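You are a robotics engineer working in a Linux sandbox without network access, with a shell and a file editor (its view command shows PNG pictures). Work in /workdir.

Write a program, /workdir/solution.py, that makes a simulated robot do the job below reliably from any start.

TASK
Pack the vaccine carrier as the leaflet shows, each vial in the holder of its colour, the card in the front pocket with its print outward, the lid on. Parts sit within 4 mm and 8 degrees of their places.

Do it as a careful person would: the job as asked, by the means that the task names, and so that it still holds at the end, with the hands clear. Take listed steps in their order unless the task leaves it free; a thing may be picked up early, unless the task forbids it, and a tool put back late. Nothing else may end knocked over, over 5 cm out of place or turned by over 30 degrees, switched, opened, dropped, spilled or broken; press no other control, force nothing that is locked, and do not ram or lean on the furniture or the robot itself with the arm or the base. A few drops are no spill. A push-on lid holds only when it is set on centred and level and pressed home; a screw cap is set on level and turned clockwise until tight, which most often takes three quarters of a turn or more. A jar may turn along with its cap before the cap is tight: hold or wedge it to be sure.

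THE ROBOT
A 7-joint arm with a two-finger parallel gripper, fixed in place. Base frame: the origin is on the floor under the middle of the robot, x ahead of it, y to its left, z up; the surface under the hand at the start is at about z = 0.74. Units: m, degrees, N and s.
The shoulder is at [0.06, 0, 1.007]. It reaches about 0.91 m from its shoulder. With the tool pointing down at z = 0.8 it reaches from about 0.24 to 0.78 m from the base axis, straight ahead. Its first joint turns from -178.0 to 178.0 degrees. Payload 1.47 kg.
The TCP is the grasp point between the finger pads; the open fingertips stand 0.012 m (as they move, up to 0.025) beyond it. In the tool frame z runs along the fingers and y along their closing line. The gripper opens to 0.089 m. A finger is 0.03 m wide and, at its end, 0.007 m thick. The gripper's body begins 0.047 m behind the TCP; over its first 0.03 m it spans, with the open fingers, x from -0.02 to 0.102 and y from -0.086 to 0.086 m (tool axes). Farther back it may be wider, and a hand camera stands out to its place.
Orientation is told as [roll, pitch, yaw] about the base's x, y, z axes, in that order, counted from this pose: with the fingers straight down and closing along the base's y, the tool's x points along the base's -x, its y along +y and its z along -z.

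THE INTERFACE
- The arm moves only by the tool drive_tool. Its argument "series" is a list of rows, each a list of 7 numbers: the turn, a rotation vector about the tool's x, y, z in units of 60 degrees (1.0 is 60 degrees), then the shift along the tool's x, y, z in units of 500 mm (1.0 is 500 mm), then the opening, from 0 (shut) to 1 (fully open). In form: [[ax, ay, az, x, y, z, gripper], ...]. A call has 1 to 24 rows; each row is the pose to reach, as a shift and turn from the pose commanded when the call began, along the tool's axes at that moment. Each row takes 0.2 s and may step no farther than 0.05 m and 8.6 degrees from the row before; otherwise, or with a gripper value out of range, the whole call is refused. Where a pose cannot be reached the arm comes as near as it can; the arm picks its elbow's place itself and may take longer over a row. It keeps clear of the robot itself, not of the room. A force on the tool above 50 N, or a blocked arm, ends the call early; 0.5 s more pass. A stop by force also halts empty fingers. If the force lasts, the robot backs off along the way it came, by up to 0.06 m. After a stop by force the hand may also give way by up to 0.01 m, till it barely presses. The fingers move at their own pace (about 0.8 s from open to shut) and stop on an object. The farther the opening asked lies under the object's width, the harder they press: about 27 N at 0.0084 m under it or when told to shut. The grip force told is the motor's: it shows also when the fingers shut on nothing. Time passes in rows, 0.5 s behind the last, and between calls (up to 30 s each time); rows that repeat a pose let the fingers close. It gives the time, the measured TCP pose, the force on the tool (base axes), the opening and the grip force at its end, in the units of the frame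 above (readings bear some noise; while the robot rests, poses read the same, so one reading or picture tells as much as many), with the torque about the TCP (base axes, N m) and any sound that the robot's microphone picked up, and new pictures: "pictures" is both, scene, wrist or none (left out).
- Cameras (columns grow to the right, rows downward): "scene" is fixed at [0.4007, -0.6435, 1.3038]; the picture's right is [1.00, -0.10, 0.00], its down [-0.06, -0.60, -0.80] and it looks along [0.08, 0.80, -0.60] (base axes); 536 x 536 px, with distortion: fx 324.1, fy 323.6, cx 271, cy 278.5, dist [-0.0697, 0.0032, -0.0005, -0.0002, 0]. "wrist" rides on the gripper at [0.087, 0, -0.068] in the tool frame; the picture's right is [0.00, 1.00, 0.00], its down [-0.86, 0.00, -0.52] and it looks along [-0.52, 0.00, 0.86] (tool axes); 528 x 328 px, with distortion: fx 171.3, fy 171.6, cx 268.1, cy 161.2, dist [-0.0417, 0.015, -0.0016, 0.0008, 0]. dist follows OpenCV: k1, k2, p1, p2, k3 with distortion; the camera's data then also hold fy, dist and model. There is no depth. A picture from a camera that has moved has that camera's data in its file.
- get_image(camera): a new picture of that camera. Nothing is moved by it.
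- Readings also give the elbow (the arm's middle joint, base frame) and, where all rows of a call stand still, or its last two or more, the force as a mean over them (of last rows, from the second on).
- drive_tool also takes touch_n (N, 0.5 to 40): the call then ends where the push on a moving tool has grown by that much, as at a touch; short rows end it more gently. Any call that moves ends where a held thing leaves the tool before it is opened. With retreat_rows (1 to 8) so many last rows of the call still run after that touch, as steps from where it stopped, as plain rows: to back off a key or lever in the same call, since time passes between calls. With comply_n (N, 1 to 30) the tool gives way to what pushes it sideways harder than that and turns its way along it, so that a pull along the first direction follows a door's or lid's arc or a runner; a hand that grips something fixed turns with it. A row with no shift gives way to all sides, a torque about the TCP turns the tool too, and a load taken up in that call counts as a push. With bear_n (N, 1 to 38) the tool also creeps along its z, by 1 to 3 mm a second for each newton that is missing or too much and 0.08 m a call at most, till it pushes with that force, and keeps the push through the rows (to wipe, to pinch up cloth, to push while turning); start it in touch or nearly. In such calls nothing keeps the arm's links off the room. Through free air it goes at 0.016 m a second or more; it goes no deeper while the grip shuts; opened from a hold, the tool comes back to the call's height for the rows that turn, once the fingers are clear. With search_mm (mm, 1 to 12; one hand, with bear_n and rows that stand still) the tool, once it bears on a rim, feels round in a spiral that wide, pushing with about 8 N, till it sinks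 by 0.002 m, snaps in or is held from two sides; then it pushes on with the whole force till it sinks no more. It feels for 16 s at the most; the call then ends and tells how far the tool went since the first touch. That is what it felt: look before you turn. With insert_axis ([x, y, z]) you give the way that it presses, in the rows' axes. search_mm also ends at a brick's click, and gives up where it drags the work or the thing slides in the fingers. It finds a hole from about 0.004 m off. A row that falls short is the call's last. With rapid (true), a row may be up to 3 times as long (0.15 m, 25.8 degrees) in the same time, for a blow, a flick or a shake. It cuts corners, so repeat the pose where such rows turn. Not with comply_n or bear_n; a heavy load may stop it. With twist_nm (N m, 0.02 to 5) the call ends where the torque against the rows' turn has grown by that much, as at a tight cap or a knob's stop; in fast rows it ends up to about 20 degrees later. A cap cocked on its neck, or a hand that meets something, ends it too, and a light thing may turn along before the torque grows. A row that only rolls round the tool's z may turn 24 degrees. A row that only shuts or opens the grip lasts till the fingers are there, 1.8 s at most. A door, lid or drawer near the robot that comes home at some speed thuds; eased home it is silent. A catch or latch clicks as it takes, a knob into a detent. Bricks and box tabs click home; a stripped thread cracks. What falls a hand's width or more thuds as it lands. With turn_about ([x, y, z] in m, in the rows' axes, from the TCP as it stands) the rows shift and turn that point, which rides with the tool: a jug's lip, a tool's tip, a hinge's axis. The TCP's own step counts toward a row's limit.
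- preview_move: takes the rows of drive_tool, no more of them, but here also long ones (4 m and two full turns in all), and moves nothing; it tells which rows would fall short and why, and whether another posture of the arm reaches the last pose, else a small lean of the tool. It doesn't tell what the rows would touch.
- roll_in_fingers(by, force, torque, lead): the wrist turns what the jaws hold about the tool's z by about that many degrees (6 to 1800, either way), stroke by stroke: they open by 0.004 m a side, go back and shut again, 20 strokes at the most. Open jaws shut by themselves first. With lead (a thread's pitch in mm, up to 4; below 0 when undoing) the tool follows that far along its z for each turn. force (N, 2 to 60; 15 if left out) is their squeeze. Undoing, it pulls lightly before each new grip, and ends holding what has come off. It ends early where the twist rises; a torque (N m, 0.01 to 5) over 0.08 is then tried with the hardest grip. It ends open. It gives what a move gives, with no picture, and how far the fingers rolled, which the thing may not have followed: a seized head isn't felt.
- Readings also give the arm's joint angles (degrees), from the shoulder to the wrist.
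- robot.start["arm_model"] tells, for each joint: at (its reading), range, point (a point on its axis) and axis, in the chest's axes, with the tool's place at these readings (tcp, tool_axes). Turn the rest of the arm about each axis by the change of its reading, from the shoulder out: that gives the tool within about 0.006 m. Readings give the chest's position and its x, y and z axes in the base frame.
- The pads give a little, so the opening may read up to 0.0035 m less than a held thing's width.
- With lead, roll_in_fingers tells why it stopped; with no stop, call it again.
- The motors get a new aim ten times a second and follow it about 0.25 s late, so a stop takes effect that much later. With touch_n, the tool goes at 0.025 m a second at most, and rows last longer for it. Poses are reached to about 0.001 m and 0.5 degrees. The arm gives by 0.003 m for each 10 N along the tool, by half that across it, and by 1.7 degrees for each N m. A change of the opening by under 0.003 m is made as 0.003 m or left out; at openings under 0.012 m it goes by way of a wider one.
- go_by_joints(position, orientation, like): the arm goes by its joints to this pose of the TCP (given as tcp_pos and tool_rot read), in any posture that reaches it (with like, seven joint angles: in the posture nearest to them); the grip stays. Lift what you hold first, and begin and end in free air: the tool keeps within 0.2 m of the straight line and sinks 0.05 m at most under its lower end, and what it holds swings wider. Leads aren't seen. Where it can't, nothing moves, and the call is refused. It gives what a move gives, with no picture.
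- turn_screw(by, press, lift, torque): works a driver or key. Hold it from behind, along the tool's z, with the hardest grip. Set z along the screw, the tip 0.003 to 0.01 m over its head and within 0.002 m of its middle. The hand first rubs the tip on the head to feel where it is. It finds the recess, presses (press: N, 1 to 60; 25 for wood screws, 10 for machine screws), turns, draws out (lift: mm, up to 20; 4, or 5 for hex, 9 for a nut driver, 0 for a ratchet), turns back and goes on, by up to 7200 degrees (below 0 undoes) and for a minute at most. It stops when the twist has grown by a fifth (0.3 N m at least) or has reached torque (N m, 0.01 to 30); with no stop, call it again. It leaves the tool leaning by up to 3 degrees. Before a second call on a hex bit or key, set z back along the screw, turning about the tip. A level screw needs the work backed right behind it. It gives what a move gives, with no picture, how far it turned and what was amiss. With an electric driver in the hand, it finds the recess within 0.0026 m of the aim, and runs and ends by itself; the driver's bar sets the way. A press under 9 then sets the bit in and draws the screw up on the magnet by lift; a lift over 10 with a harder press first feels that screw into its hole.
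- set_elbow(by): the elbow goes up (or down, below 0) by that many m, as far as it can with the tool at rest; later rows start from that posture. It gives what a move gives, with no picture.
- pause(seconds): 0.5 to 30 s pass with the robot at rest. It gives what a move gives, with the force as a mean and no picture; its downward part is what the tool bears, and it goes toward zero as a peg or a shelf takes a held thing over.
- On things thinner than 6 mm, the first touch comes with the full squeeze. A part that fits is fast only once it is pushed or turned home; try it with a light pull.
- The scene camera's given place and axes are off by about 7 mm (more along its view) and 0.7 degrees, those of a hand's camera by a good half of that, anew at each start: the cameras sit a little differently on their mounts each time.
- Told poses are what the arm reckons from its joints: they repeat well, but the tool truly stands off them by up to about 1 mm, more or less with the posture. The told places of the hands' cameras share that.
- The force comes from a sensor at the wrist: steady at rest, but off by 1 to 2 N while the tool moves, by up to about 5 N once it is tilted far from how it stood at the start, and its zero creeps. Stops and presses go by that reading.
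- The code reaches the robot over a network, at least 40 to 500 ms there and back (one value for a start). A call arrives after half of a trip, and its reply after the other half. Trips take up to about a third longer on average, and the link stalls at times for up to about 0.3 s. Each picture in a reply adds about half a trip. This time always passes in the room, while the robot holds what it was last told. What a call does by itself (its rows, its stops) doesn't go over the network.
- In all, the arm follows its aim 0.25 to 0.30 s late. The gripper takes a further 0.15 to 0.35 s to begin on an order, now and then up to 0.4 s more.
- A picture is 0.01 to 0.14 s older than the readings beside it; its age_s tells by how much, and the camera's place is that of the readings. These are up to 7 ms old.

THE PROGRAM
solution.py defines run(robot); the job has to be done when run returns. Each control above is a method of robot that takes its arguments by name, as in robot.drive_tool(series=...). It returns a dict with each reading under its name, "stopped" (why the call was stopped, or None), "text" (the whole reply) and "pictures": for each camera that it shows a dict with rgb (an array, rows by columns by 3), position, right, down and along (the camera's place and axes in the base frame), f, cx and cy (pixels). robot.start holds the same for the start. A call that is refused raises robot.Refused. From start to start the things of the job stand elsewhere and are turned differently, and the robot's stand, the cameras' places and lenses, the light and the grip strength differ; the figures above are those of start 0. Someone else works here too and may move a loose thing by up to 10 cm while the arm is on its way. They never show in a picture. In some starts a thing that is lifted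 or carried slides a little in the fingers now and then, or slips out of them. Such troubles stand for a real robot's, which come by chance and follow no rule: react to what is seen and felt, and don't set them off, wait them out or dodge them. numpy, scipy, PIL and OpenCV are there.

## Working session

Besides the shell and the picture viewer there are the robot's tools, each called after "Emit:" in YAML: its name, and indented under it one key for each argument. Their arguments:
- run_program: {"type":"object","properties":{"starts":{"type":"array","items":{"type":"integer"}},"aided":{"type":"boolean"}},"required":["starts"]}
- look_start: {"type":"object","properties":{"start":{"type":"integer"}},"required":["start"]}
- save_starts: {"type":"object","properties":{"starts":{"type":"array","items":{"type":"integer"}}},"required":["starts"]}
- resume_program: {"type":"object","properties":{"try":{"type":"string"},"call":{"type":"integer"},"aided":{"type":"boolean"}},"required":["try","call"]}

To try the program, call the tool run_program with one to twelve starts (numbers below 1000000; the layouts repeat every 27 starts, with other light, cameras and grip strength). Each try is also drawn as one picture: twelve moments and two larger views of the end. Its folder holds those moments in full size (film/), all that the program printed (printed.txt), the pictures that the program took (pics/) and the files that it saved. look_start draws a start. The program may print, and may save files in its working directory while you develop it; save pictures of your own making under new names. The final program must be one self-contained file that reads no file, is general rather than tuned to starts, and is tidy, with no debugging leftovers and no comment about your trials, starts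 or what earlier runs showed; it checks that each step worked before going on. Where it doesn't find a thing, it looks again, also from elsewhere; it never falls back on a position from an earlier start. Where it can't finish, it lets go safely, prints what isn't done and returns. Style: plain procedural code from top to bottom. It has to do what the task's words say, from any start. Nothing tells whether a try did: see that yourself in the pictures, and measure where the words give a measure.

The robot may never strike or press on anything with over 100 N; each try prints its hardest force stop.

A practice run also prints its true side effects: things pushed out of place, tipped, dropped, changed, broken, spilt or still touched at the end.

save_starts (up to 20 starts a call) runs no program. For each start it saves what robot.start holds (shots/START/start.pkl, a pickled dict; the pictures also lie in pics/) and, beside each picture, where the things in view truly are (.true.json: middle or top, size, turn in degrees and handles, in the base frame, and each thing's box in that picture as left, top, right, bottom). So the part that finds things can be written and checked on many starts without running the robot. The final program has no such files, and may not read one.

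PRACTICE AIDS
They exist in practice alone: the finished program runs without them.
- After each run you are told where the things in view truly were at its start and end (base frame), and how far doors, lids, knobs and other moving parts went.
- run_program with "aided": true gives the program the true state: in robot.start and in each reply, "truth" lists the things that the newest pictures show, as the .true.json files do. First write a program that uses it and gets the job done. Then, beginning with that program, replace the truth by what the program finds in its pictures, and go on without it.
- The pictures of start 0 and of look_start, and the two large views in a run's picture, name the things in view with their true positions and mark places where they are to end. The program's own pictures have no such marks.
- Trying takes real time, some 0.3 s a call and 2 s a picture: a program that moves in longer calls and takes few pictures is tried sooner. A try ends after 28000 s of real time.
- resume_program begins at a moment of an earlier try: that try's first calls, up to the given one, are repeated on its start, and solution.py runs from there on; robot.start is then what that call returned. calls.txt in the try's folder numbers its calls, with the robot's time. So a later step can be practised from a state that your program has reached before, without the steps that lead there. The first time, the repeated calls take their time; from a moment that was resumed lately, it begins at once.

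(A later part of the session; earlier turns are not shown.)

```bash
cd /workdir && cat src/f_handle.py src/z_run.py
```

```text
# ---------------------------------------------------------------- picking

FOAM_SQUEEZE = 0.065  # The cover narrows as a whole, as its tab does; squeezed harder, it passes between its posts.


def refit(thing, views, shift=0.004, height=0.002):
    """Updates a standing thing's pose from the pictures. Tells whether it is still seen there."""
    result = measure(thing, views, shift, height)
    if merit(result) > 0.45:
        thing['pose'] = result['pose']
    return merit(result) > 0.45


def lose(thing, why):
    forget(thing)
    raise RuntimeError(f"the {thing['kind']} {why}")


def sidestep(thing, distance):
    """The shift that lets the camera see a card's face rather than its edge."""
    return -distance * thing['pose'][:3, 0] * (thing['kind'] == 'card')


def fit_held(thing, view):
    """Fits a held thing to a picture. It may have slid down between the pads; the lid may also turn square to them."""
    kind, pose = thing['kind'], thing['pose']
    poses, squash, freedom = [pose], np.eye(4), (0.001, 0.0005, 0.004, 0.7, 3, 1.5)
    if kind == 'cover':
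        squash -= FOAM_SQUEEZE * np.diag(thing['grip']['tool'][:, 1] ** 2)
    if kind == 'lid':
        closing = STATE['tool'][:3, 1] @ pose[:3, :3]
        yaw, pitch = np.degrees([np.arctan(closing[1] / closing[0]), -np.arcsin(closing[2] * np.sign(closing[0]))])
        poses += [pose @ frame(z=0.058, yaw=yaw, pitch=share * pitch) @ frame(z=-0.058) for share in (0, 0.33, 0.67, 1)]
        freedom = (0.003, 0.002, 0.004, 4, 5, 1.5)
    poses = [raised(pose, -slide) @ squash for slide in (0, 0.005, 0.01) for pose in poses]
    result = best_fit(kind, poses, [view], boxes_of(others(thing)), freedom, view['tool'] @ frame(z=0.015))
    return dict(result, pose=result['pose'] @ inv(squash))


def twist_of(pack, view):
    """How far a held pack has turned on its round cap: its print, shading and edges all run along its length."""
    eye = camera_of(view)[:3, 3]
    face, top = np.linspace((0.015, 0, 0.02), (0.015, 0, 0.086), 45), np.linspace((0.015, 0, 0.086), (-0.022, 0, 0.086), 60)
    section = np.vstack([face, top]) * [np.sign(apply(inv(pack['pose']), eye)[0]), 1, 1]
    surface = section[:, None] + np.linspace((0, -0.057, 0), (0, 0.057, 0), 56)
    off_cap = (abs(surface[..., 1]) > 0.02) | (surface[..., 2] < 0.08)

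    def streaks(twist):
        points = apply(pack['pose'] @ frame(yaw=twist), surface)
        shown = off_cap & ~hidden(eye, points.reshape(-1, 3), view['hand'], 0.003).reshape(off_cap.shape)
        shade = sample(view['rgb'], project(view, points)[0], cv2.INTER_CUBIC) @ RED
        return norm((np.clip(shade[2:] - shade[:-2], -6, 6) * shown[2:] * shown[:-2]).mean(1))

    return max(np.arange(-15, 15.1, 0.5), key=streaks)


def measure_hold(thing, view):
    """Notes how a held thing has slid or turned in the fingers. Tells whether it has, by enough to look again."""
    if thing['kind'] == 'pack':
        pose, least = thing['pose'] @ frame(yaw=twist_of(thing, view)), 0
    else:
        result = fit_held(thing, view)
        pose, least = result['pose'] if merit(result) > 0.7 else thing['pose'], 0.002
    points = MODELS[thing['kind']]['edges'][:, POINT]
    change = abs(apply(pose, points) - apply(thing['pose'], points)).max()
    if change > least:
        thing['pose'], thing['hold'] = pose, inv(view['tool']) @ pose
    return change > 0.002


def pick(thing):
    """Looks at the thing from afar and from close by, grips it and lifts it clear."""
    grip = thing['grip']
    views = [watch(top_of(thing) + sidestep(thing, 0.10), 0.22, *coordinates(thing['pose'] @ grip['tool'])[3:])]
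    review(views[0], top_of(thing))
    if not refit(thing, views):
        lose(thing, 'is not where it was')
    set_opening(approach_opening(grip))
    travel(frame(*sidestep(thing, 0.05)) @ raised(thing['pose'] @ grip['tool'], 0.035))
    views.append(look())
    if merit(measure(thing, views[1:])) < 0.35 or not refit(thing, views):
        lose(thing, 'is not where it was')
    glide(raised(thing['pose'] @ grip['tool'], 0.022))
    if glide(thing['pose'] @ grip['tool'], 0.003, touch_n=4):
        lose(thing, 'cannot be reached: the fingers met something')
    squeeze = FOAM_SQUEEZE * grip['width'] if thing['kind'] == 'cover' else 0.012
    width = set_opening(grip['width'] - squeeze)
    if not -0.006 < width - grip['width'] < 0.003 + abs(grip['roll']) / 5000:
        set_opening(approach_opening(grip))
        lose(thing, 'is not between the fingers as it should be')
    hold = inv(STATE['tool']) @ thing['pose']
    pinch = apply(hold @ grip['tool'], [0, 0, tip_length(grip['width'])])
    thing.update(hold=frame(y=-pinch[1]) @ hold, origin=thing['pose'])
    STATE['held'] = thing
    rise(0.015)


# ---------------------------------------------------------------- placing

SHIFTS = ((0, 0), (0, 0), (0.0015, 0), (-0.0015, 0), (0, 0.0015), (0, -0.0015))
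# How a part may lie when it has missed its seat, as shifts and turns about its middle.
MISSES = ((0, 0, 0), (0, 0, 0.009), (0.007, 0, 0, 0, -4), (-0.007, 0, 0, 0, 4), (0, 0.007, 0, 0, 0, 4), (0, -0.007, 0, 0, 0, -4))


def over(thing, place, height, shift=(0, 0)):
    """The tool pose that holds the thing over its seat, its underside at this height above the table."""
    seat = place['base']['pose'] @ frame(*shift) @ thing['grip']['seat']
    return raised(seat, STATE['table'] + height - seat[2, 3]) @ inv(thing['hold'])


def line_up(thing, place):
    """Brings the held thing to just above its place, measuring the carrier and the hold on the way."""
    for height in (0.014 + 0.003 * abs(thing['grip']['roll']), 0.014, 0.014, 0.014):
        travel(over(thing, place, RIM + height))
        view = look()
        slid = family(thing) not in ('vial', 'card') and measure_hold(thing, view)
        if track_carrier(view) and not slid and height == 0.014:
            break
    glide(over(thing, place, RIM + 0.014), 0.02)
    if place['entry'] < RIM:
        glide(over(thing, place, place['entry'] + 0.014), 0.02)
    if family(thing) == 'vial':
        refit(place['base'], [look()], 0.001, 0.0003)


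def lower(thing, place, shift):
    """Lowers the held thing by touch. Tells whether it came down to its seat."""
    floor = (place['base']['pose'] @ thing['grip']['seat'])[2, 3] - STATE['table']
    way = [(shift[0] + aside, height, 0.002) for aside, height in place['detour']]
    way += [(shift[0], floor + 0.008, 0.003), (shift[0], floor + (place['drop'] or -0.005), 0.001)]
    glide(over(thing, place, place['entry'] + 0.014, (way[0][0], shift[1])), 0.01)
    for x, height, pace in way:
        if glide(over(thing, place, height, (x, shift[1])), pace, touch_n=3.5):
            break
    return thing['pose'][2, 3] - STATE['table'] - floor < np.clip(place['entry'] - floor - 0.003, 0.005, 0.016)


def let_go(thing, pose):
    STATE['held'] = None
    thing['pose'] = pose
    set_opening(release_opening(thing['grip']))
    glide(raised(STATE['tool'], 0.025), 0.01)
    rise()


def put(thing, place):
    """Sets the held thing in its place; where it catches on an edge, it is tried a little to the side."""
    for shift in SHIFTS:
        line_up(thing, place)
        if lower(thing, place, shift):
            return let_go(thing, place['base']['pose'] @ place['pose'])
        glide(raised(STATE['tool'], 0.012), 0.01)
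    raise RuntimeError(f"the {thing['kind']} does not go into its place")


def put_back(thing):
    """Sets the held thing down, by touch, where it was taken from."""
    for x, y in SHIFTS:
        tool = thing['origin'] @ frame(x / 2, y / 2) @ inv(thing['hold'])
        travel(overhead(tool))
        if not glide(raised(tool, 0.01), 0.004, touch_n=4):
            glide(raised(tool, -0.008), 0.001, touch_n=3)
        if STATE['tool'][2, 3] < tool[2, 3] + 0.01:
            break
    let_go(thing, thing['origin'])


def seated(thing, place):
    """Tells whether the pictures show the thing in its place. A thing seen beside it keeps the pose that it is seen in."""
    kind, views = thing['kind'], []
    for turn in None, -80, 80:
        thing['pose'] = place['base']['pose'] @ place['pose']
        if turn or kind == 'card':
            point = top_of(thing) + sidestep(thing, 0.12)
            views.append(watch(point, 0.17, outward(point) + (turn or 100), 10))
        else:
            views.append(look())
        if not track_carrier(views[-1]):
            views = [look()]
        wanted = place['base']['pose'] @ place['pose']
        middle = wanted @ frame(z=height_of(thing) / 2)
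        poses = [middle @ frame(*miss) @ inv(middle) @ wanted for miss in MISSES]
        freedom = (0.003, 0.003, 0.002, 1.5, 1.5, 2 if MODELS[kind]['period'] else 0)
        result = best_fit(kind, poses, views, boxes_of(others(thing)), freedom, middle)
        error = inv(middle) @ result['pose'] @ inv(wanted) @ middle
        clear = merit(result) > (0.75 if kind == 'cover' and turn is None else 0.5)
        if clear and abs(error[:3, 3]).max() < 0.004 and max(tilt_of(error), abs(yaw_of(error))) < 7:
            thing['pose'] = wanted
            if family(thing) == 'holder':
                refit(thing, views, 0.002, 0.0003)
            return True
    thing['pose'] = result['pose']
    if merit(result) < 0.45:
        forget(thing)
    return False


def press(lid):
    """Pushes the lid home with the shut fingers on the middle of its handle."""
    set_opening(0)
    tool = lid['pose'] @ grasp(0, (0, 0, height_of(lid)), 270, 0)['tool']
    travel(raised(tool, 0.012))
    if not glide(raised(tool, -0.008), 0.001, touch_n=3):
        raise RuntimeError("the lid's handle is not under the fingers")
    drive([STATE['tool']] * 15, bear_n=36, comply_n=3)
    drive([raised(STATE['tool'], 0.005 * row) for row in range(1, 11)])


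# ---------------------------------------------------------------- the job

ATTEMPTS = 7
PACK_SLOTS = ((-0.0855, 0, 0), (0, -0.0855, 90), (0, 0.0855, 90), (0.0855, 0, 0))


def leaflet_steps():
    """What goes where, in the leaflet's order. The lid comes down a little to the back, clear of the card."""
    steps = [(colour + ' holder', place_in('carrier', BAYS[colour], 0, PLATFORM, (0, 180), RAILS, range(-6, 7)))
             for colour in ('orange', 'green')]
    steps += [(colour + ' vial', place_in(colour + ' holder', 0, y, 0.004, range(0, 360, 30), PLATFORM + 0.028))
              for colour in ('orange', 'green') for y in CELLS]
    steps += [('thermometer', place_in('carrier', 0, 0, PLATFORM, (0, 180), RAILS))]
    steps += [('pack', place_in('carrier', x, y, 0.020, (yaw, yaw + 180), RIM)) for x, y, yaw in PACK_SLOTS]
    return steps + [
        ('cover', place_in('carrier', 0, 0, POSTS, (0, 180), 0.132, drop=0.0005)),
        ('card', place_in('carrier', -0.1285, 0, 0.053, (0,), RIM, leans=(-1,), drop=0.002)),
        ('lid', place_in('carrier', 0, 0, RIM - 0.009, (0, 180), RIM, detour=((0.004, RIM + 0.0035), (0.0005, RIM + 0.0035))))]


def loose(kind):
    return [thing for thing in STATE['things'] if thing['kind'] == kind and not thing['packed']]


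def fallen_in(kind, place):
    """The part, if it was lost right above its place and is now seen in it."""
    wanted = place['base']['pose'] @ place['pose']
    if missing(kind) and any(norm(point[:2] - wanted[:2, 3]) < 0.01 for point in STATE['last places']):
        thing = {'kind': kind, 'pose': wanted, 'packed': False}
        STATE['things'].append(thing)
        if seated(thing, place):
            return thing
    return None


def next_part(kind, place):
    """The nearest loose part of the kind that the hand can take to the place."""
    if STATE['last places'] or not loose(kind):
        survey()
    for thing in sorted(loose(kind), key=lambda thing: thing['pose'][0 if kind == 'pack' else 1, 3]):
        thing['grip'] = choose(thing, place)
        if thing['grip']:
            return thing
    raise RuntimeError(f'there is no room to grip the {kind}' if loose(kind) else f'no {kind} is to be seen')


def pack(kind, place):
    """Puts one part of the kind in its place and checks that it is there."""
    place = dict(place, base=next(thing for thing in STATE['things'] if thing['kind'] == place['base']))
    thing = fallen_in(kind, place)
    if not thing:
        thing = next_part(kind, place)
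        if kind == 'lid':  # The held lid hides the carrier.
            track_carrier(watch(top_of(place['base']), 0.2, 270, 20))
        pick(thing)
        put(thing, place)
    there = seated(thing, place)
    if there and kind == 'lid':
        press(thing)
        there = seated(thing, place)
    if not there:
        raise RuntimeError(f'the {kind} is not seen in its place')
    thing['packed'] = True


def free_hand():
    """Gets the hand empty and clear of everything."""
    if STATE['held']:
        put_back(STATE['held'])
    if STATE['reply']['width'] > STATE['opening'] + 0.001:
        set_opening(STATE['reply']['width'] + 0.008)
    rise()


def persist(step, *arguments):
    """Runs a step, starting over with a free hand after each setback. Tells whether it worked."""
    for _ in range(ATTEMPTS):
        try:
            free_hand()
            step(*arguments)
            return True
        except (RuntimeError, STATE['robot'].Refused) as setback:
            print(f'Setback: {setback}.')
    return False


def begin(robot):
    STATE.update(robot=robot, things=[], held=None, mount=np.eye(4), table=0.74, opening=FULL_OPENING, headroom=0.025,
                 awkward=True, shoulder=np.add(robot.start['chest position'], robot.start['arm_model']['point'][1]))
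    STATE['last places'] = []
    note(robot.start)
    STATE['camera'] = apply(inv(STATE['tool']), robot.start['pictures']['wrist']['position'])


def run(robot):
    begin(robot)
    steps = leaflet_steps()
    if persist(find_carrier) and persist(survey):
        while steps and persist(pack, *steps[0]):
            steps.pop(0)
    persist(travel, frame(*HOME) @ DOWN)
    print('Not done: ' + ', '.join(kind for kind, _ in steps) + '.' if steps else 'The carrier is packed.')
```

```bash
cd /workdir && cat src/a_models.py
```

```text
"""Packs the vaccine carrier in the order of its leaflet.

Every thing has a small model: boxes for clearance and hiding, edges and colour
spots for finding it in the wrist camera's pictures. Lengths are in m and angles in
degrees. A thing's frame lies in the middle of its underside, y along its length.
"""
import cv2
import numpy as np
from numpy.linalg import inv, norm
from scipy.spatial.transform import Rotation

STATE = {}


# ---------------------------------------------------------------- frames and boxes

DOWN = np.diag([-1.0, 1.0, -1.0, 1.0])


def frame(x=0.0, y=0.0, z=0.0, yaw=0.0, pitch=0.0, roll=0.0):
    pose = np.eye(4)
    pose[:3, :3] = Rotation.from_euler('xyz', [roll, pitch, yaw], degrees=True).as_matrix()
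    pose[:3, 3] = x, y, z
    return pose


def nudge(step):
    """The frame of a shift and a rotation vector (radians)."""
    pose = frame(*step[:3])
    pose[:3, :3] = Rotation.from_rotvec(step[3:6]).as_matrix()
    return pose


def apply(pose, points):
    return np.asarray(points) @ pose[:3, :3].T + pose[:3, 3]


def yaw_of(pose):
    return np.degrees(np.arctan2(pose[1, 0], pose[0, 0]))


def tilt_of(pose):
    return np.degrees(np.arccos(min(1.0, pose[2, 2])))


def wrap(angle, period=360):
    return (angle + period / 2) % period - period / 2


def unit(vectors):
    return vectors / np.maximum(norm(vectors, axis=-1, keepdims=True), 1e-12)


def box(x0, x1, y0, y1, z0, z1):
    """One box as five rows: middle, half sizes and three axes."""
    low, high = np.array([x0, y0, z0]), np.array([x1, y1, z1])
    return np.array([[(low + high) / 2, abs(high - low) / 2, *np.eye(3)]])


def block(half_x, half_y, z0, z1):
    return box(-half_x, half_x, -half_y, half_y, z0, z1)


def moved(boxes, pose):
    result = boxes.copy()
    result[:, 0] = apply(pose, boxes[:, 0])
    result[:, 2:] = boxes[:, 2:] @ pose[:3, :3].T
    return result


def around(boxes, times):
    return np.concatenate([moved(boxes, frame(yaw=360 * k / times)) for k in range(times)])


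def lowest(boxes):
    return (boxes[:, 0, 2] - (abs(boxes[:, 2:, 2]) * boxes[:, 1]).sum(1)).min()


def gap(first, second):
    """The least clearance between two sets of boxes, below zero where they overlap."""
    apart = first[:, None, 0] - second[None, :, 0]
    spans = norm(first[:, 1], axis=1)[:, None] + norm(second[:, 1], axis=1)
    i, j = np.nonzero(norm(apart, axis=2) < spans + 0.02)
    a, b = first[i], second[j]
    crossed = np.cross(a[:, 2:, None], b[:, None, 2:]).reshape(-1, 9, 3)
    axes = unit(np.concatenate([a[:, 2:], b[:, 2:], crossed], axis=1))
    room = abs(np.einsum('nki,ni->nk', axes, apart[i, j]))
    for boxes in a, b:
        room -= np.einsum('nkj,nj->nk', abs(axes @ boxes[:, 2:].transpose(0, 2, 1)), boxes[:, 1])
    return np.where(room == 0, -1, room).max(1).min(initial=0.02)


def hidden(eye, points, boxes, grow, own=False):
    """Which points the boxes hide from the eye; a thing's own box never hides what lies on it."""
    start = np.einsum('mij,mj->mi', boxes[:, 2:], eye - boxes[:, 0])
    ray = np.einsum('mij,nj->nmi', boxes[:, 2:], points - eye) + 1e-12
    near = (-np.sign(ray) * (boxes[:, 1] + grow) - start) / ray
    far = (np.sign(ray) * (boxes[:, 1] + grow) - start) / ray
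    enter, leave = near.max(2), far.min(2)
    hit = (enter < leave) & (enter > 0) & (enter < 1)
    return (hit & (leave < 1) if own else hit).any(1)


# ---------------------------------------------------------------- the hand

def tip_length(width):
    """How far the fingertips stand beyond the TCP at this opening."""
    return np.sqrt(0.055 ** 2 - (width / 2 - 0.0088) ** 2) - 0.030


def hand_boxes(width):
    pad, tip = width / 2, tip_length(width)
    finger = np.concatenate([
        box(-0.0155, 0.0155, pad, pad + 0.007, tip - 0.012, tip),
        box(-0.0155, 0.0155, pad, pad + 0.014, tip - 0.036, tip - 0.012),
        box(-0.012, 0.012, pad, pad + 0.024, tip - 0.050, tip - 0.036),
        box(-0.012, 0.012, pad - 0.002, pad + 0.034, tip - 0.068, tip - 0.050),
        box(-0.008, 0.008, pad - 0.01, 0.052 + 0.41 * width, -0.075, tip - 0.064)])
    return np.concatenate([
        around(finger, 2), block(0.027, 0.054, -0.10, -0.047), block(0.045, 0.054, -0.26, -0.10),
        box(0.075, 0.114, -0.016, 0.016, -0.097, -0.059), box(-0.06, -0.03, -0.02, 0.02, -0.12, -0.075)])


# ---------------------------------------------------------------- models of the things

LIGHT, RED, GREEN, BLUE = np.array([[0.3, 0.59, 0.11], [1, 0, 0], [0, 1, 0], [0, 0, 1]])
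TINT = {'green': GREEN - RED, 'orange': RED - BLUE, 'blue': BLUE - RED, 'red': RED - GREEN,
        'yellow': (RED + GREEN) / 2 - BLUE}
HUES = {'green': (135, 32, 0.22), 'orange': (25, 15, 0.45), 'yellow': (51, 12, 0.3),
        'blue': (220, 20, 0.45), 'red': (356, 16, 0.35)}
ALWAYS, FAR, NEAR = 0, 1, -1
POINT, ALONG, INWARD, FACING, CHANNEL = (slice(k, k + 3) for k in range(0, 15, 3))
CONTRAST, EITHER, GROUP = 15, 16, 17


def edge(points, along, inward, channel, contrast, facing=(0, 0, 0), either=False):
    """Edge samples: brighter in the channel on the inward side (or on either side), and
    only to be used from where `facing` points."""
    rows = np.zeros((len(points), 18))
    rows[:, POINT], rows[:, ALONG], rows[:, INWARD] = points, along, inward
    rows[:, FACING], rows[:, CHANNEL] = facing, channel
    rows[:, CONTRAST], rows[:, EITHER] = contrast, either
    return rows


def line(start, end, count, inward, channel, contrast, facing=(0, 0, 0), either=False):
    points = np.linspace(start, end, 2 * count + 1)[1::2]
    return edge(points, unit(np.subtract(end, start)), inward, channel, contrast, facing, either)


def outline(half_x, half_y, z, counts, channel, contrast, side=ALWAYS, either=False, at=(0, 0)):
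    """A level rectangle; side tells whether only its far or its near edges count."""
    rows, middle = [], np.array([*at, z])
    for out, count in zip(np.array([[0, 1, 0], [1, 0, 0], [0, -1, 0], [-1, 0, 0]]), counts * 2):
        centre = middle + out * [half_x, half_y, 0]
        span = 0.85 * out[[1, 0, 2]] * [half_x, half_y, 0]
        rows.append(line(centre - span, centre + span, count, -out, channel, contrast, -side * out, either))
    return np.vstack(rows)


def ring(radius, z, channel, contrast, side, rise=0.0, either=False):
    """A level circle; rise (1 or -1) tells that its colour lies above or below it."""
    angles = np.arange(20) * np.pi / 10
    out = np.stack([np.cos(angles), np.sin(angles), 0 * angles], axis=1)
    inward = (-rise * out + [0, 0, rise]) if rise else -out
    return edge(radius * out + [0, 0, z], np.cross([0, 0, 1], out), inward, channel, contrast, -side * out, either)


def spots(colour, xs, ys, z):
    return [(x, y, z, colour) for x in xs for y in ys]


def model(boxes, edges, marks, period):
    """period is the least turn about z that leaves the thing looking the same (0: round)."""
    for group, rows in enumerate(edges):
        rows[:, GROUP] = group
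    return {'boxes': np.concatenate(boxes), 'edges': np.vstack(edges), 'period': period,
            'spots': np.array([mark[:3] for mark in marks]), 'colours': [mark[3] for mark in marks]}


RIM, POSTS, RAILS, PLATFORM = 0.1475, 0.100, 0.054, 0.044
BAYS = {'green': -0.036, 'orange': 0.036}
CELLS = (-0.0465, -0.0155, 0.0155, 0.0465)


def carrier_model(empty):
    """The carrier with the labels on its floor, or by its rim alone."""
    sides = [box(0.1025, 0.125, -0.125, 0.125, 0, RIM), box(0.0685, 0.1025, 0.0685, 0.1025, 0, 0.132),
             box(0.0585, 0.0685, 0.0585, 0.0685, 0, POSTS)]
    rails = [box(0.0115, 0.0175, -0.056, 0.056, 0, RAILS), box(0.0545, 0.0595, -0.056, 0.056, 0, RAILS),
             box(-0.056, 0.056, 0.065, 0.069, 0, RAILS)]
    boxes = [around(np.concatenate(sides), 4), around(np.concatenate(rails), 2),
             block(0.0685, 0.0685, 0, PLATFORM), box(-0.132, -0.125, -0.033, 0.033, 0.048, 0.110)]
    edges = [outline(0.1102, 0.1102, RIM, (18, 18), RED, 60), outline(0.1023, 0.1023, RIM, (12, 12), -LIGHT, 25)]
    marks = spots('blue', (-0.118, 0.118), (-0.09, 0, 0.09), RIM) + spots('blue', (-0.09, 0, 0.09), (-0.118, 0.118), RIM)
    if not empty:
        return model(boxes, edges, marks, 90)
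    edges += [outline(0.016, 0.060, PLATFORM, (3, 8), -RED, 40, at=(BAYS['green'], 0)),
              outline(0.0157, 0.0597, PLATFORM, (3, 8), -BLUE, 40, at=(BAYS['orange'], 0))]
    for colour, x in BAYS.items():
        marks += spots(colour, (x - 0.012, x + 0.012), (-0.055, 0.055), PLATFORM)
    return model(boxes, edges, marks, 360)


def holder_model(colour):
    lit = GREEN if colour == 'green' else RED
    cells = np.vstack([outline(0.0121, 0.0121, 0.0275, (3, 3), -lit, 25, at=(0, y)) for y in CELLS])
    edges = [cells, outline(0.0167, 0.063, 0.0277, (4, 12), TINT[colour], 35, FAR)]
    marks = spots(colour, (-0.0145, 0.0145), CELLS, 0.028) + spots(colour, (0,), (-0.031, 0, 0.031), 0.028)
    return model([block(0.017, 0.063, 0, 0.028)], edges, marks, 180)


def vial_model(colour):
    edges = [ring(0.0085, 0.047, TINT[colour], 35, FAR), ring(0.0085, 0.045, TINT[colour], 35, NEAR, 1),
             ring(0.011, 0.028, -BLUE, 14, NEAR, -1), ring(0.011, 0.0212, -BLUE, 14, NEAR, 1),
             ring(0.011, 0.003, LIGHT, 15, NEAR, 1, either=True)]
    marks = spots(colour, (-0.004, 0, 0.004), (-0.004, 0, 0.004), 0.047)
    return model([block(0.011, 0.011, 0, 0.036), block(0.0085, 0.0085, 0.036, 0.047)], edges, marks, 0)


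def pack_model():
    edges = [ring(0.0106, 0.1093, TINT['blue'], 35, FAR), outline(0.014, 0.0658, 0.0848, (4, 12), LIGHT, 20),
             outline(0.0145, 0.066, 0.004, (4, 12), LIGHT, 15, NEAR, either=True)]
    marks = spots('blue', (-0.005, 0, 0.005), (-0.005, 0, 0.005), 0.110)
    marks += spots('plain', (-0.008, 0.008), (-0.055, -0.04, 0.04, 0.055), 0.085)
    return model([block(0.015, 0.0665, 0, 0.087), block(0.011, 0.011, 0.087, 0.110)], edges, marks, 180)


def thermometer_model():
    edges = [outline(0.0058, 0.019, 0.05, (3, 8), -TINT['yellow'], 30),
             outline(0.009, 0.025, 0.049, (4, 10), TINT['yellow'], 35, FAR),
             outline(0.008, 0.024, 0.001, (4, 10), TINT['yellow'], 25, NEAR)]
    marks = spots('yellow', (-0.005, 0, 0.005), (-0.022, 0.022), 0.05) + spots('plain', (0,), (-0.012, 0, 0.012), 0.05)
    return model([block(0.009, 0.025, 0, 0.05)], edges, marks, 180)


def cover_model():
    edges = [outline(0.0663, 0.0663, 0.0125, (12, 12), LIGHT, 12, either=True),
             outline(0.0086, 0.0293, 0.030, (4, 12), LIGHT, 12, either=True)]
    marks = spots('plain', (-0.05, -0.03, 0.03, 0.05), (-0.05, 0, 0.05), 0.013)
    return model([block(0.0665, 0.0665, 0, 0.013), block(0.009, 0.030, 0.013, 0.031)], edges, marks, 180)


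def card_model():
    front = (-1, 0, 0)
    band = [line((-0.001, -0.025, z), (-0.001, 0.025, z), 10, (rise, 0, rise), TINT['red'], 35, front)
            for z, rise in ((0.087, 1), (0.109, -1))]
    sides = [line((x, y, 0.032), (x, y, 0.108), 12, (0, -y, 0), LIGHT, 20, (x, 0, 0), either=True)
             for x in (-0.001, 0.001) for y in (-0.0275, 0.0275)]
    top = line((0, -0.025, 0.110), (0, 0.025, 0.110), 10, (1, 0, -1), LIGHT, 20, (1, 0, 0), either=True)
    marks = [mark for z in (0.091, 0.106) for mark in spots('red', (-0.001,), (-0.022, -0.008, 0.008, 0.022), z)]
    marks += spots('plain', (-0.001,), (-0.02, 0, 0.02), 0.07)
    return model([block(0.001, 0.0275, 0, 0.110)], [np.vstack(band), np.vstack(sides), top], marks, 360)


def lid_model():
    edges = [outline(0.1247, 0.1247, 0.028, (14, 14), LIGHT, 25), outline(0.0085, 0.054, 0.063, (3, 14), TINT['blue'], 35, FAR),
             outline(0.0073, 0.040, 0.052, (0, 12), TINT['blue'], 25, NEAR)]
    marks = spots('blue', (0,), np.linspace(-0.045, 0.045, 7), 0.065)
    marks += spots('plain', (-0.1, -0.05, 0.05, 0.1), (-0.1, 0.1), 0.030)
    return model([block(0.125, 0.125, 0.009, 0.030), block(0.101, 0.101, 0, 0.009), block(0.0085, 0.055, 0.030, 0.065)],
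                 edges, marks, 180)


MODELS = {'empty carrier': carrier_model(True), 'carrier': carrier_model(False), 'lid': lid_model(), 'pack': pack_model(),
          'green holder': holder_model('green'), 'orange holder': holder_model('orange'),
          'green vial': vial_model('green'), 'orange vial': vial_model('orange'),
          'thermometer': thermometer_model(), 'card': card_model(), 'cover': cover_model()}
COUNTS = {'lid': 1, 'pack': 4, 'green holder': 1, 'orange holder': 1, 'green vial': 4, 'orange vial': 4,
          'thermometer': 1, 'card': 1, 'cover': 1}


def boxes_of(things):
    return np.concatenate([np.zeros((0, 5, 3))] + [moved(MODELS[t['kind']]['boxes'], t['pose']) for t in things])


def others(thing):
    return [other for other in STATE['things'] if other is not thing]


def family(thing):
    return thing['kind'].split()[-1]


def height_of(thing):
    boxes = MODELS[thing['kind']]['boxes']
    return (boxes[:, 0, 2] + boxes[:, 1, 2]).max()


def top_of(thing):
    return apply(thing['pose'], [0, 0, height_of(thing)])
```

```bash
cd /workdir && cat src/b_vision.py src/d_find.py; cat tail.py build.sh
```

```text
# ---------------------------------------------------------------- pictures

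def make_view(picture, tool, width):
    told = np.eye(4)
    told[:3] = np.array([picture[key] for key in ('right', 'down', 'along', 'position')]).T
    rgb = np.asarray(picture['rgb'], np.float32)
    return {'rgb': rgb, 'told': told, 'tool': tool, 'hand': moved(hand_boxes(width), tool),
            'hsv': cv2.cvtColor(cv2.GaussianBlur(rgb, (0, 0), 0.6), cv2.COLOR_RGB2HSV),
            'lens': (picture['f'], picture.get('fy', picture['f']), picture['cx'], picture['cy'],
                     *picture.get('dist', np.zeros(5)))}


def camera_of(view):
    return view['told'] @ STATE['mount']


def project(view, points):
    """The pixels of base-frame points, and which of them lie in the picture."""
    fx, fy, cx, cy, k1, k2, p1, p2, k3 = view['lens']
    local = apply(inv(camera_of(view)), points)
    depth = np.maximum(local[..., 2], 1e-3)
    x, y = np.clip(local[..., 0] / depth, -3, 3), np.clip(local[..., 1] / depth, -3, 3)
    r2 = x * x + y * y
    radial = 1 + r2 * (k1 + r2 * (k2 + r2 * k3))
    u = fx * (x * radial + 2 * p1 * x * y + p2 * (r2 + 2 * x * x)) + cx
    v = fy * (y * radial + p1 * (r2 + 2 * y * y) + 2 * p2 * x * y) + cy
    rows, columns = view['rgb'].shape[:2]
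    inside = (depth > 0.03) & (r2 < 3.4) & (u > 3) & (u < columns - 4) & (v > 3) & (v < rows - 4)
    return np.stack([u, v], axis=-1), inside


def sample(image, pixels, method=cv2.INTER_LINEAR):
    return cv2.remap(image, pixels.astype(np.float32), None, method, borderMode=cv2.BORDER_REPLICATE)


def coloured(hsv, colour):
    if colour == 'plain':
        return (hsv[..., 1] < 0.3) & (hsv[..., 2] > 50)
    hue, spread, saturation = HUES[colour]
    return (abs(wrap(hsv[..., 0] - hue)) < spread) & (hsv[..., 1] > saturation) & (hsv[..., 2] > 25)


def visible(view, points, own, rest):
    eye = camera_of(view)[:3, 3]
    return (project(view, points)[1] & ~hidden(eye, points, view['hand'], 0.0015)
            & ~hidden(eye, points, own, 0.0005, own=True) & ~hidden(eye, points, rest, 0.001))


# ---------------------------------------------------------------- fitting a model to pictures

def trace(view, kind, pose, rest, span):
    """Looks for the picture's edges within span pixels of the model's edges that are in sight.

    Gives those edges' rows and points, each one's offset in pixels (nan if it isn't found)
    and how that offset depends on the point's place."""
    edges = MODELS[kind]['edges']
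    points, turn = apply(pose, edges[:, POINT]), pose[:3, :3].T
    facing = (edges[:, FACING] @ turn * unit(camera_of(view)[:3, 3] - points)).sum(1)
    keep = (facing >= 0) & visible(view, points, moved(MODELS[kind]['boxes'], pose), rest)
    edges, points = edges[keep], points[keep]
    if not keep.any():
        return edges, points, np.zeros(0), points
    pixels = project(view, points)[0]
    slope = (project(view, points[:, None] + 1e-5 * np.eye(3))[0] - pixels[:, None]) / 1e-5
    along = unit(np.einsum('ni,nij->nj', edges[:, ALONG] @ turn, slope))
    across = along[:, ::-1] * [-1, 1]
    across *= np.sign(np.einsum('ni,nij,nj->n', edges[:, INWARD] @ turn, slope, across))[:, None]
    steps = np.arange(-span - 1.25, span + 1.3, 0.25)
    strip = pixels[:, None] + steps[:, None] * across[:, None]
    colour = sum(sample(view['rgb'], strip + k * along[:, None], cv2.INTER_CUBIC) for k in (-1, 0, 1)) / 3
    profile = np.einsum('nsc,nc->ns', colour, edges[:, CHANNEL])
    rise = profile[:, 4:] - profile[:, :-4]
    rise = np.where(edges[:, EITHER, None] > 0, abs(rise), rise)
    before, here, after, steps = rise[:, :-2], rise[:, 1:-1], rise[:, 2:], steps[3:-3]
    peaks = np.where((here >= before) & (here > after), here, 0)
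    best = np.argmax(np.minimum(peaks, 2 * edges[:, CONTRAST, None]) * np.exp(-0.7 * (steps / span) ** 2), axis=1)
    a, b, c, strength = (table[np.arange(len(best)), best] for table in (before, here, after, peaks))
    offset = steps[best] + 0.125 * (a - c) / np.minimum(a - 2 * b + c, -1e-6)
    offset[strength < np.maximum(3.5, 0.25 * edges[:, CONTRAST])] = np.nan
    return edges, points, offset, np.einsum('nij,nj->ni', slope, across)


def levers(pivot, points, pull):
    """How the offsets change with small shifts and turns of the points in the pivot's axes."""
    pull = pull @ pivot[:3, :3]
    return np.hstack([pull, np.cross(apply(inv(pivot), points), pull)])


def fit(kind, pose, views, rest, freedom, pivot=None, spans=(3, 2, 1.5), calibrate=False):
    """Moves a model onto the pictures' edges. freedom holds the likely size of the three shifts
    and three turns in the pivot's frame; with calibrate, the camera's mount is fitted as well.

    Gives the pose, the share of edges and of colour spots that agree, and the number of edges in sight."""
    shape = MODELS[kind]
    pivot = pose if pivot is None else pivot
    groups = int(shape['edges'][-1, GROUP]) + 1
    mount = [0.004] * 3 + [0.008] * 3 if calibrate else [0] * 6
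    scale = np.hstack([freedom[:3], np.radians(freedom[3:]), mount, [0.2] * groups])
    total, start, mounted = np.zeros(len(scale)), pose, STATE['mount']
    for span in spans:
        rows, errors, seen = [], [], 0
        for view in views:
            edges, points, offset, pull = trace(view, kind, pose, rest, span)
            found = np.isfinite(offset)
            seen += len(found)
            bias = np.eye(groups)[edges[:, GROUP].astype(int)]
            rows.append(np.hstack([levers(pivot, points, pull), -levers(camera_of(view), points, pull), bias])[found])
            errors.append(offset[found])
        rows, errors = np.vstack(rows) * scale, np.hstack(errors)
        errors += rows[:, :12] @ total[:12]
        for width in np.array([3, 1.5, 1, 1]) * max(0.35, span / 5):
            weights = 1 / (1 + ((errors - rows @ total) / width) ** 2) / 0.5 ** 2
            total = np.linalg.solve(rows.T * weights @ rows + np.eye(len(scale)), rows.T @ (weights * errors))
        pose = pivot @ nudge((total * scale)[:6]) @ inv(pivot) @ start
        STATE['mount'] = mounted @ nudge((total * scale)[6:12])
    agree = (abs(errors - rows @ total) < 0.7).sum() / max(seen, 1)
    return {'pose': pose, 'edges': agree, 'colour': colour_match(kind, pose, views, rest), 'seen': seen}


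def merit(result):
    return result['edges'] * (0.5 + 0.5 * np.fmin(result['colour'], 1)) * (result['seen'] >= 10)


def best_fit(kind, poses, views, rest, freedom, pivot):
    """The best of the fits from several guesses; the first guess is the likeliest and wins a close race."""
    first = fit(kind, poses[0], views, rest, freedom, pivot)
    rival = max((fit(kind, pose, views, rest, freedom, pivot, spans=(7, 4, 2.5, 1.5)) for pose in poses), key=merit)
    return rival if merit(rival) > merit(first) + 0.17 else first


def colour_match(kind, pose, views, rest):
    """The least share, over the model's colours, of its spots in sight that show their colour (nan: none in sight)."""
    shape, matches = MODELS[kind], {}
    points = apply(pose, shape['spots'])
    for view in views:
        if kind == 'card' and apply(inv(pose), camera_of(view)[:3, 3])[0] > -0.03:
            continue
        shown = visible(view, points, moved(shape['boxes'], pose), rest)
        hsv = sample(view['hsv'], project(view, points)[0][None], cv2.INTER_NEAREST)[0]
        for k in np.flatnonzero(shown):
            matches.setdefault(shape['colours'][k], []).append(coloured(hsv[k], shape['colours'][k]))
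    return min((np.mean(hits) for hits in matches.values()), default=np.nan)


# ---------------------------------------------------------------- searching a picture

GRID = 0.002


def guesses(kind, view, middle, radius, floor, count):
    """The likeliest upright poses of a thing near a place, from a level map of one picture."""
    shape = MODELS[kind]
    edges = shape['edges'][shape['edges'][:, ALONG][:, 2] == 0]
    edges = edges[::1 + len(edges) // 90]
    size = norm(np.vstack([edges[:, POINT], shape['spots']])[:, :2], axis=1).max()
    stride, border = 1 + int(size / 0.09), int(size / GRID) + 2
    cells = np.arange(-int(radius / GRID) - border, int(radius / GRID) + border + 1) * GRID
    xs, ys = np.meshgrid(middle[0] + cells, middle[1] + cells, indexing='ij')
    inner, maps = len(cells) - 2 * border, {}

    def level(z):
        if z not in maps:
            pixels, inside = project(view, np.stack([xs, ys, np.full_like(xs, floor + z)], axis=-1))
            rgb = sample(view['rgb'], pixels)
            maps[z] = (inside, sample(view['hsv'], pixels, cv2.INTER_NEAREST),
                       cv2.Sobel(rgb, -1, 0, 1, scale=0.25), cv2.Sobel(rgb, -1, 1, 0, scale=0.25))
        return maps[z]

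    def evidence(z, colour=None, channel=None, contrast=None, either=None, sector=None):
        key = z, colour, channel, contrast, either, sector
        if key not in maps:
            inside, hsv, rise_x, rise_y = level(z)
            if colour:
                value = coloured(hsv, colour).astype(np.float32)
            else:
                cos, sin = np.float32(np.cos(sector * np.pi / 8)), np.float32(np.sin(sector * np.pi / 8))
                rise_x, rise_y = rise_x @ np.float32(channel), rise_y @ np.float32(channel)
                across, along = cos * rise_x + sin * rise_y, cos * rise_y - sin * rise_x
                value = np.clip(((abs(across) if either else across) - 0.7 * abs(along)) / contrast, 0, 1)
            maps[key] = cv2.dilate((100 * value * inside).astype(np.uint16), np.ones((stride, stride), np.uint8))
        return maps[key]

    def window(table, point):
        i, j = border + np.rint(point[:2] / GRID).astype(int)
        return table[i:i + inner:stride, j:j + inner:stride]

    yaws = np.arange(0, shape['period'] or 1, min(8, np.degrees(1.5 * stride * GRID / size)))
    best = best_yaw = 0
    for yaw in yaws:
        turn = frame(yaw=yaw)
        inward = apply(turn, edges[:, INWARD])
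        sectors = np.rint(np.arctan2(inward[:, 1], inward[:, 0]) * 8 / np.pi).astype(int) % 16
        lines = sum(window(evidence(point[2], None, tuple(row[CHANNEL]), row[CONTRAST], row[EITHER], sector), point)
                    for row, point, sector in zip(edges, apply(turn, edges[:, POINT]), sectors))
        colours = sum(window(evidence(point[2], colour), point)
                      for point, colour in zip(apply(turn, shape['spots']), shape['colours']))
        score = lines.astype(np.float32) * colours / (1e4 * len(edges) * len(shape['spots']))
        best_yaw, best = np.where(score > best, yaw, best_yaw), np.maximum(score, best)
    xs, ys, poses = window(xs, np.zeros(2)), window(ys, np.zeros(2)), []
    while len(poses) < count and best.max() > 0.1:
        peak = np.unravel_index(best.argmax(), best.shape)
        poses.append(frame(xs[peak], ys[peak], floor, best_yaw[peak]))
        best[np.hypot(xs - xs[peak], ys - ys[peak]) < 0.015] = 0
    return poses


# ---------------------------------------------------------------- finding the things

TRAY = 0.004
CALIBRATION_VIEWS = ((-115, 5, 0.27), (-65, 28, 0.20), (15, 0, 0.23), (65, 28, 0.20), (115, 8, 0.26))
# Viewpoints as shifts along x and y, a turn from the outward heading, and a pitch.
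AROUND = ((0, 0, 0, 20), (-0.12, 0, -70, 10), (0, 0, 80, 10))
STATIONS = (((-0.24, -0.36, -55, 10), (-0.02, -0.30, 0, 20), (-0.15, 0.38, 0, 20), (0.02, 0.28, 0, 25)),
            ((0.05, -0.42, 0, 35), (-0.22, -0.48, -30, 5), (-0.20, -0.12, 80, 10), (-0.20, 0.18, 60, 10), (-0.10, 0.52, 0, 25)))


def standing(kind, shift=0.008, height=0.004):
    """The freedom of a thing that stands upright."""
    return shift, shift, height, 0, 0, 600 * shift if MODELS[kind]['period'] else 0


def measure(thing, views, shift=0.004, height=0.002):
    """Fits a known, standing thing to the pictures anew."""
    return fit(thing['kind'], thing['pose'], views, boxes_of(others(thing)), standing(thing['kind'], shift, height))


def search(kind, views, middle, radius, known, count=1):
    """The best fits of a kind near a place that do not stand in a known thing or in each other."""
    rest, results, chosen = boxes_of(known), [], []
    floor = STATE['table'] + (0 if 'carrier' in kind or kind == 'lid' else TRAY)
    for view in views:
        for pose in guesses(kind, view, middle, radius, floor, count + 1 + COUNTS.get(kind, 1)):
            if gap(moved(MODELS[kind]['boxes'], pose), rest) > -0.008:
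                results.append(fit(kind, pose, views, rest, standing(kind), spans=(4, 2.5, 1.5)))
        chosen = []
        for result in sorted(results, key=merit, reverse=True):
            boxes = moved(MODELS[kind]['boxes'], result['pose'])
            sound = (merit(result) > 0.45 and result['colour'] > 0.2 and abs(result['pose'][2, 3] - floor) < 0.01
                     and result['seen'] > 0.3 * len(MODELS[kind]['edges']))
            if sound and len(chosen) < count and gap(boxes, boxes_of(chosen)) > -0.004:
                chosen.append(dict(result, kind=kind, packed=False))
        if len(chosen) == count and merit(chosen[-1]) > 0.8:
            break
    return chosen


def spot_carrier(kind, places):
    """Looks at one place after the other till the carrier is seen; gives its pose and the picture."""
    for x, y in places:
        point = np.array([x, y, STATE['table']])
        view = watch(point, 0.45, outward(point), 22)
        for result in search(kind, [view], point, 0.25, [STATE['held']] if STATE['held'] else []):
            return result['pose'], view
    raise RuntimeError('the carrier is not to be seen')


def find_carrier():
    """Finds the carrier and, on it, the table's height and how the wrist camera sits on its mount."""
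    pose, view = spot_carrier('empty carrier', ((0.60, 0.12), (0.55, -0.15), (0.50, 0.38)))
    point = apply(pose, [0, 0, RIM])
    views = [view] + [watch(point, distance, outward(point) + turn, pitch) for turn, pitch, distance in CALIBRATION_VIEWS]
    for spans in (6, 4, 3), (2, 1.5):
        result = fit('empty carrier', pose, views, boxes_of([]), standing('carrier'), spans=spans, calibrate=True)
        pose = result['pose']
    if merit(result) < 0.7:
        STATE['mount'] = np.eye(4)
        raise RuntimeError('the pictures of the carrier do not agree')
    STATE['table'] = pose[2, 3]
    STATE['carrier'] = {'kind': 'carrier', 'pose': pose, 'packed': True}
    STATE['things'] = [STATE['carrier']]


def shift_carrier(pose):
    """Notes that the carrier, with all that is in it, stands at this pose."""
    turn = yaw_of(pose) - yaw_of(STATE['carrier']['pose'])
    change = pose @ frame(yaw=wrap(turn, 90) - turn) @ inv(STATE['carrier']['pose'])
    for thing in STATE['things']:
        if thing['packed']:
            thing['pose'] = change @ thing['pose']


def track_carrier(view):
    """Updates the carrier's pose from a picture, and looks for it anew if the picture shows that it is gone.

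    Tells whether it stood where it was thought to."""
    carrier = STATE['carrier']
    result = measure(carrier, [view], 0.002, 0.0001)
    if result['seen'] < 20:
        return True
    if merit(result) > 0.6:
        shift = norm((result['pose'] - carrier['pose'])[:2, 3])
        shift_carrier(result['pose'])
        return shift < 0.002
    x, y = carrier['pose'][:2, 3]
    pose, view = spot_carrier('carrier', ((x, y), (x - 0.05, y - 0.15), (x - 0.05, y + 0.15)))
    point = apply(pose, [0, 0, RIM])
    views = [view] + [watch(point, 0.26, outward(point) + turn, 15) for turn in (-70, 70)]
    load = boxes_of([STATE['held']] if STATE['held'] else [])
    shift_carrier(fit('carrier', pose, views, load, standing('carrier'))['pose'])
    return False


def missing(kind):
    return COUNTS[kind] - sum(thing['kind'] == kind for thing in STATE['things'])


def forget(thing):
    """Strikes a thing from the known ones and notes where it was last thought to be."""
    STATE['things'] = others(thing)
    STATE['last places'].append(thing['pose'][:3, 3])


def review(view, point):
    """Checks the loose things near a point that the picture shows well; raises if any of them is gone."""
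    gone = []
    for thing in STATE['things']:
        if not thing['packed'] and norm(thing['pose'][:2, 3] - point[:2]) < 0.2:
            result = measure(thing, [view])
            if result['seen'] > 0.3 * len(MODELS[thing['kind']]['edges']) and merit(result) < 0.25:
                gone.append(thing)
    for thing in gone:
        forget(thing)
    if gone:
        raise RuntimeError(f"the {gone[0]['kind']} is no longer where it was")


def views_from(stations, middle, distance):
    points = [np.array([middle[0] + x, middle[1] + y, STATE['table'] + 0.04]) for x, y, _, _ in stations]
    return [watch(point, distance, outward(point) + turn, pitch) for point, (_, _, turn, pitch) in zip(points, stations)]


def survey():
    """Looks for the missing parts: around where they were last seen, then over the whole table."""
    while STATE['last places']:
        point = STATE['last places'].pop()
        views = views_from(AROUND, point, 0.26) if any(map(missing, COUNTS)) else []
        for kind in filter(missing, COUNTS):
            STATE['things'] += search(kind, views, point, 0.15, STATE['things'], missing(kind))
    middle, views = STATE['carrier']['pose'][:3, 3], []
    for stations in STATIONS:
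        if any(map(missing, COUNTS)):
            views += views_from(stations, middle, 0.33)
        for side in -0.28, 0.30:
            near = sorted(views, key=lambda view: abs(view['told'][1, 3] - middle[1] - side))
            near = [view for view in near if abs(view['told'][1, 3] - middle[1] - side) < 0.36]
            for kind in filter(missing, COUNTS):
                STATE['things'] += search(kind, near, middle + [-0.05, side, 0], 0.31, STATE['things'], missing(kind))




# ======== dev logging
import pickle as _pk, time as _tm, traceback as _tb, copy as _cp, builtins as _bi
_LOG=[];_TXT=[];_N=[1];_TR=[None]
def dbg(*a): _TXT.append(' '.join(str(x) for x in a))
def print(*a): dbg('PRINT',*a);_bi.print(*a)
def ps(T): return '(%.4f %.4f %.4f y%.1f t%.1f)'%(*T[:3,3],yaw_of(T),tilt_of(T))
def rs(r): return ps(r['pose'])+' e%.2f c%.2f n%d'%(r['edges'],r['colour'],r['seen'])
def _snapstate(): return _cp.deepcopy({k:v for k,v in STATE.items() if k not in('robot','reply')})
def _centre(h): return apply(h['pose'],[0,0,height_of(h)/2])
def _true(h):
    if not _TR[0]: return None
    word={'cover':'cover','pack':'pack','card':'card','lid':'lid','vial':'capped','holder':'holder','thermometer':'thermo','carrier':'vaccine carrier'}[family(h)]
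    T=[t for t in _TR[0] if word in t['name'] or (word=='cover' and 'pad' in t['name'])]
    return min(T,key=lambda t:norm(np.array(t['centre'])-_centre(h))) if T else None
def look():
    r=STATE['robot'].get_image(camera='wrist');pic=r['pictures']['wrist']
    v=make_view(pic,STATE['tool'],STATE['reply']['width']);v['id']=len(_LOG)
    who='/'.join(f.name for f in _tb.extract_stack()[-5:-1] if f.name not in('run','_run0','<module>','w','pack','persist'))
    small=dict(pic,rgb=cv2.imencode('.jpg',np.asarray(pic['rgb'],np.uint8)[:,:,::-1],[cv2.IMWRITE_JPEG_QUALITY,96,cv2.IMWRITE_JPEG_SAMPLING_FACTOR,cv2.IMWRITE_JPEG_SAMPLING_FACTOR_444])[1])
    T=r.get('truth');_TR[0]=T['things'] if isinstance(T,dict) else T
    _LOG.append(dict(pic=small,tool=STATE['tool'],width=STATE['reply']['width'],state=_snapstate(),who=who,truth=_TR[0],call=_N[0]))
    dbg('LOOK',v['id'],who,'call',_N[0],np.round(coordinates(STATE['tool']),3).tolist(),'q',np.round(STATE['reply']['joint angles']).astype(int).tolist())
    _N[0]+=1
    h=STATE['held'];t=h and _true(h)
    if t: dbg('  TRUTH',h['kind'],t['name'],'tool-frame diff',np.round((np.array(t['centre'])-_centre(h))@STATE['tool'][:3,:3]*1000,1).tolist(),'tilt',t['tilt'],'w',STATE['reply']['width'])
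    return v
_drive0=drive
def drive(poses,**o):
    try: return _drive0(poses,**o)
    finally:
        r=STATE['reply'];_N[0]+=1;err=norm(STATE['tool'][:3,3]-poses[-1][:3,3])
        if r['stopped'] or err>.003 or o or norm(r['contact_force'])>6: dbg('  drive',_N[0]-1,o,'t',r['time_s'],'stop',(r['stopped'] or '')[:60],'err %.4f'%err,r['tcp_pos'],'F',r['contact_force'],'w',r['width'],r['joint angles'] if err>.003 and not r['stopped'] else '')
        if STATE['held'] and STATE['held']['kind']=='cover': dbg('  foam w',r['width'],'gf',r['gripper_force'])
        for k in r:
            if 'sound' in k or 'hear' in k: dbg('  SOUND',_N[0]-1,r[k])
_fit0=fit
def fit(kind,pose,views,*a,**k):
    r=_fit0(kind,pose,views,*a,**k)
    st=_tb.extract_stack();who=st[-3 if st[-2].name=='measure' else -2].name
    if who not in('search','best_fit','<genexpr>') and (who!='review' or (merit(r)<.45 and r['seen']>.3*len(MODELS[kind]['edges']))):
        d=inv(pose)@r['pose']
        dbg('  fit',who,kind,[v.get('id') for v in views],rs(r),'d',np.round(d[:3,3]*1000,1).tolist(),np.round(Rotation.from_matrix(d[:3,:3]).as_rotvec(degrees=True),1).tolist())
    return r
_bf0=best_fit
def best_fit(kind,poses,views,*a):
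    r=_bf0(kind,poses,views,*a);d=inv(poses[0])@r['pose']
    dbg('  fit',_tb.extract_stack()[-2].name,kind,[v.get('id') for v in views],rs(r),'d',np.round(d[:3,3]*1000,1).tolist(),np.round(Rotation.from_matrix(d[:3,:3]).as_rotvec(degrees=True),1).tolist())
    return r
def _wrap(name,before=None,after=None):
    f=globals()[name]
    def w(*a,**k):
        if before: before(*a,**k)
        r=f(*a,**k)
        if after: after(r,*a,**k)
        return r
    globals()[name]=w
def _count(*a): _N[0]+=1
_wrap('unwind',lambda: dbg('UNWIND') if STATE['awkward'] or abs(STATE['reply']['joint angles'][2])>80 else None)
_wrap('search',None,lambda r,kind,views,*a,**k: dbg('  search',kind,[v.get('id') for v in views],'; '.join(rs(x) for x in r)))
_wrap('choose',None,lambda c,t,p: dbg('PLAN',t['kind'],*(['effort %.1f'%c['effort'],np.round(coordinates(t['pose']@c['tool']),3).tolist(),np.round(coordinates(p['base']['pose']@c['seat']@c['tool']),3).tolist()] if c else ['NONE'])))
_wrap('twist_of',None,lambda r,t,v: dbg('  twist',r,'true',_true(t) and round(wrap(_true(t)['yaw']-90-yaw_of(t['pose']),180),1)))
_wrap('pick',None,lambda r,t: dbg('PICKED',t['kind'],STATE['reply']['width'],STATE['reply']['gripper_force'],STATE['reply']['contact_force']))
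_wrap('lower',None,lambda r,t,p,s: dbg('LOWERED',t['kind'],r,s,'depth %.1f'%(1000*(t['pose']-p['base']['pose']@t['grip']['seat'])[2,3]),STATE['reply']['contact_force'],ps(inv(p['base']['pose'])@t['pose'])))
def _seated(r,t,p):
    q=_true(t);s=''
    if q: s='true-wanted %s tilt %s'%(np.round((np.array(q['centre'])-apply(p['base']['pose']@p['pose'],[0,0,height_of(t)/2]))@STATE['carrier']['pose'][:3,:3]*1000,1).tolist(),q['tilt'])
    dbg('SEATED',t['kind'],r,s)
_wrap('seated',None,_seated)
_run0=run
def run(robot):
    t=_tm.process_time()
    try: globals().get('experiment',_run0)(robot)
    except Exception: print(_tb.format_exc())
    dbg('END cpu %.0f time'%(_tm.process_time()-t),STATE['reply']['time_s'],'calls',_N[0],'pics',len(_LOG))
    _pk.dump(dict(log=_LOG,end=_snapstate()),open('log.pkl','wb'));open('dbg.txt','w').write('\n'.join(_TXT)+'\n')
    _bi.print(_TXT[-1])
#!/bin/bash
# ./build.sh clean -> final; ./build.sh -> with logging; ./build.sh exp.py -> with logging and an experiment
cd /workdir
cat src/[a-z]_*.py > solution.py
if [ "$1" != clean ]; then cat tail.py $1 >> solution.py; fi
python3 -c "import ast;ast.parse(open('/workdir/solution.py').read())" && wc -l solution.py
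```

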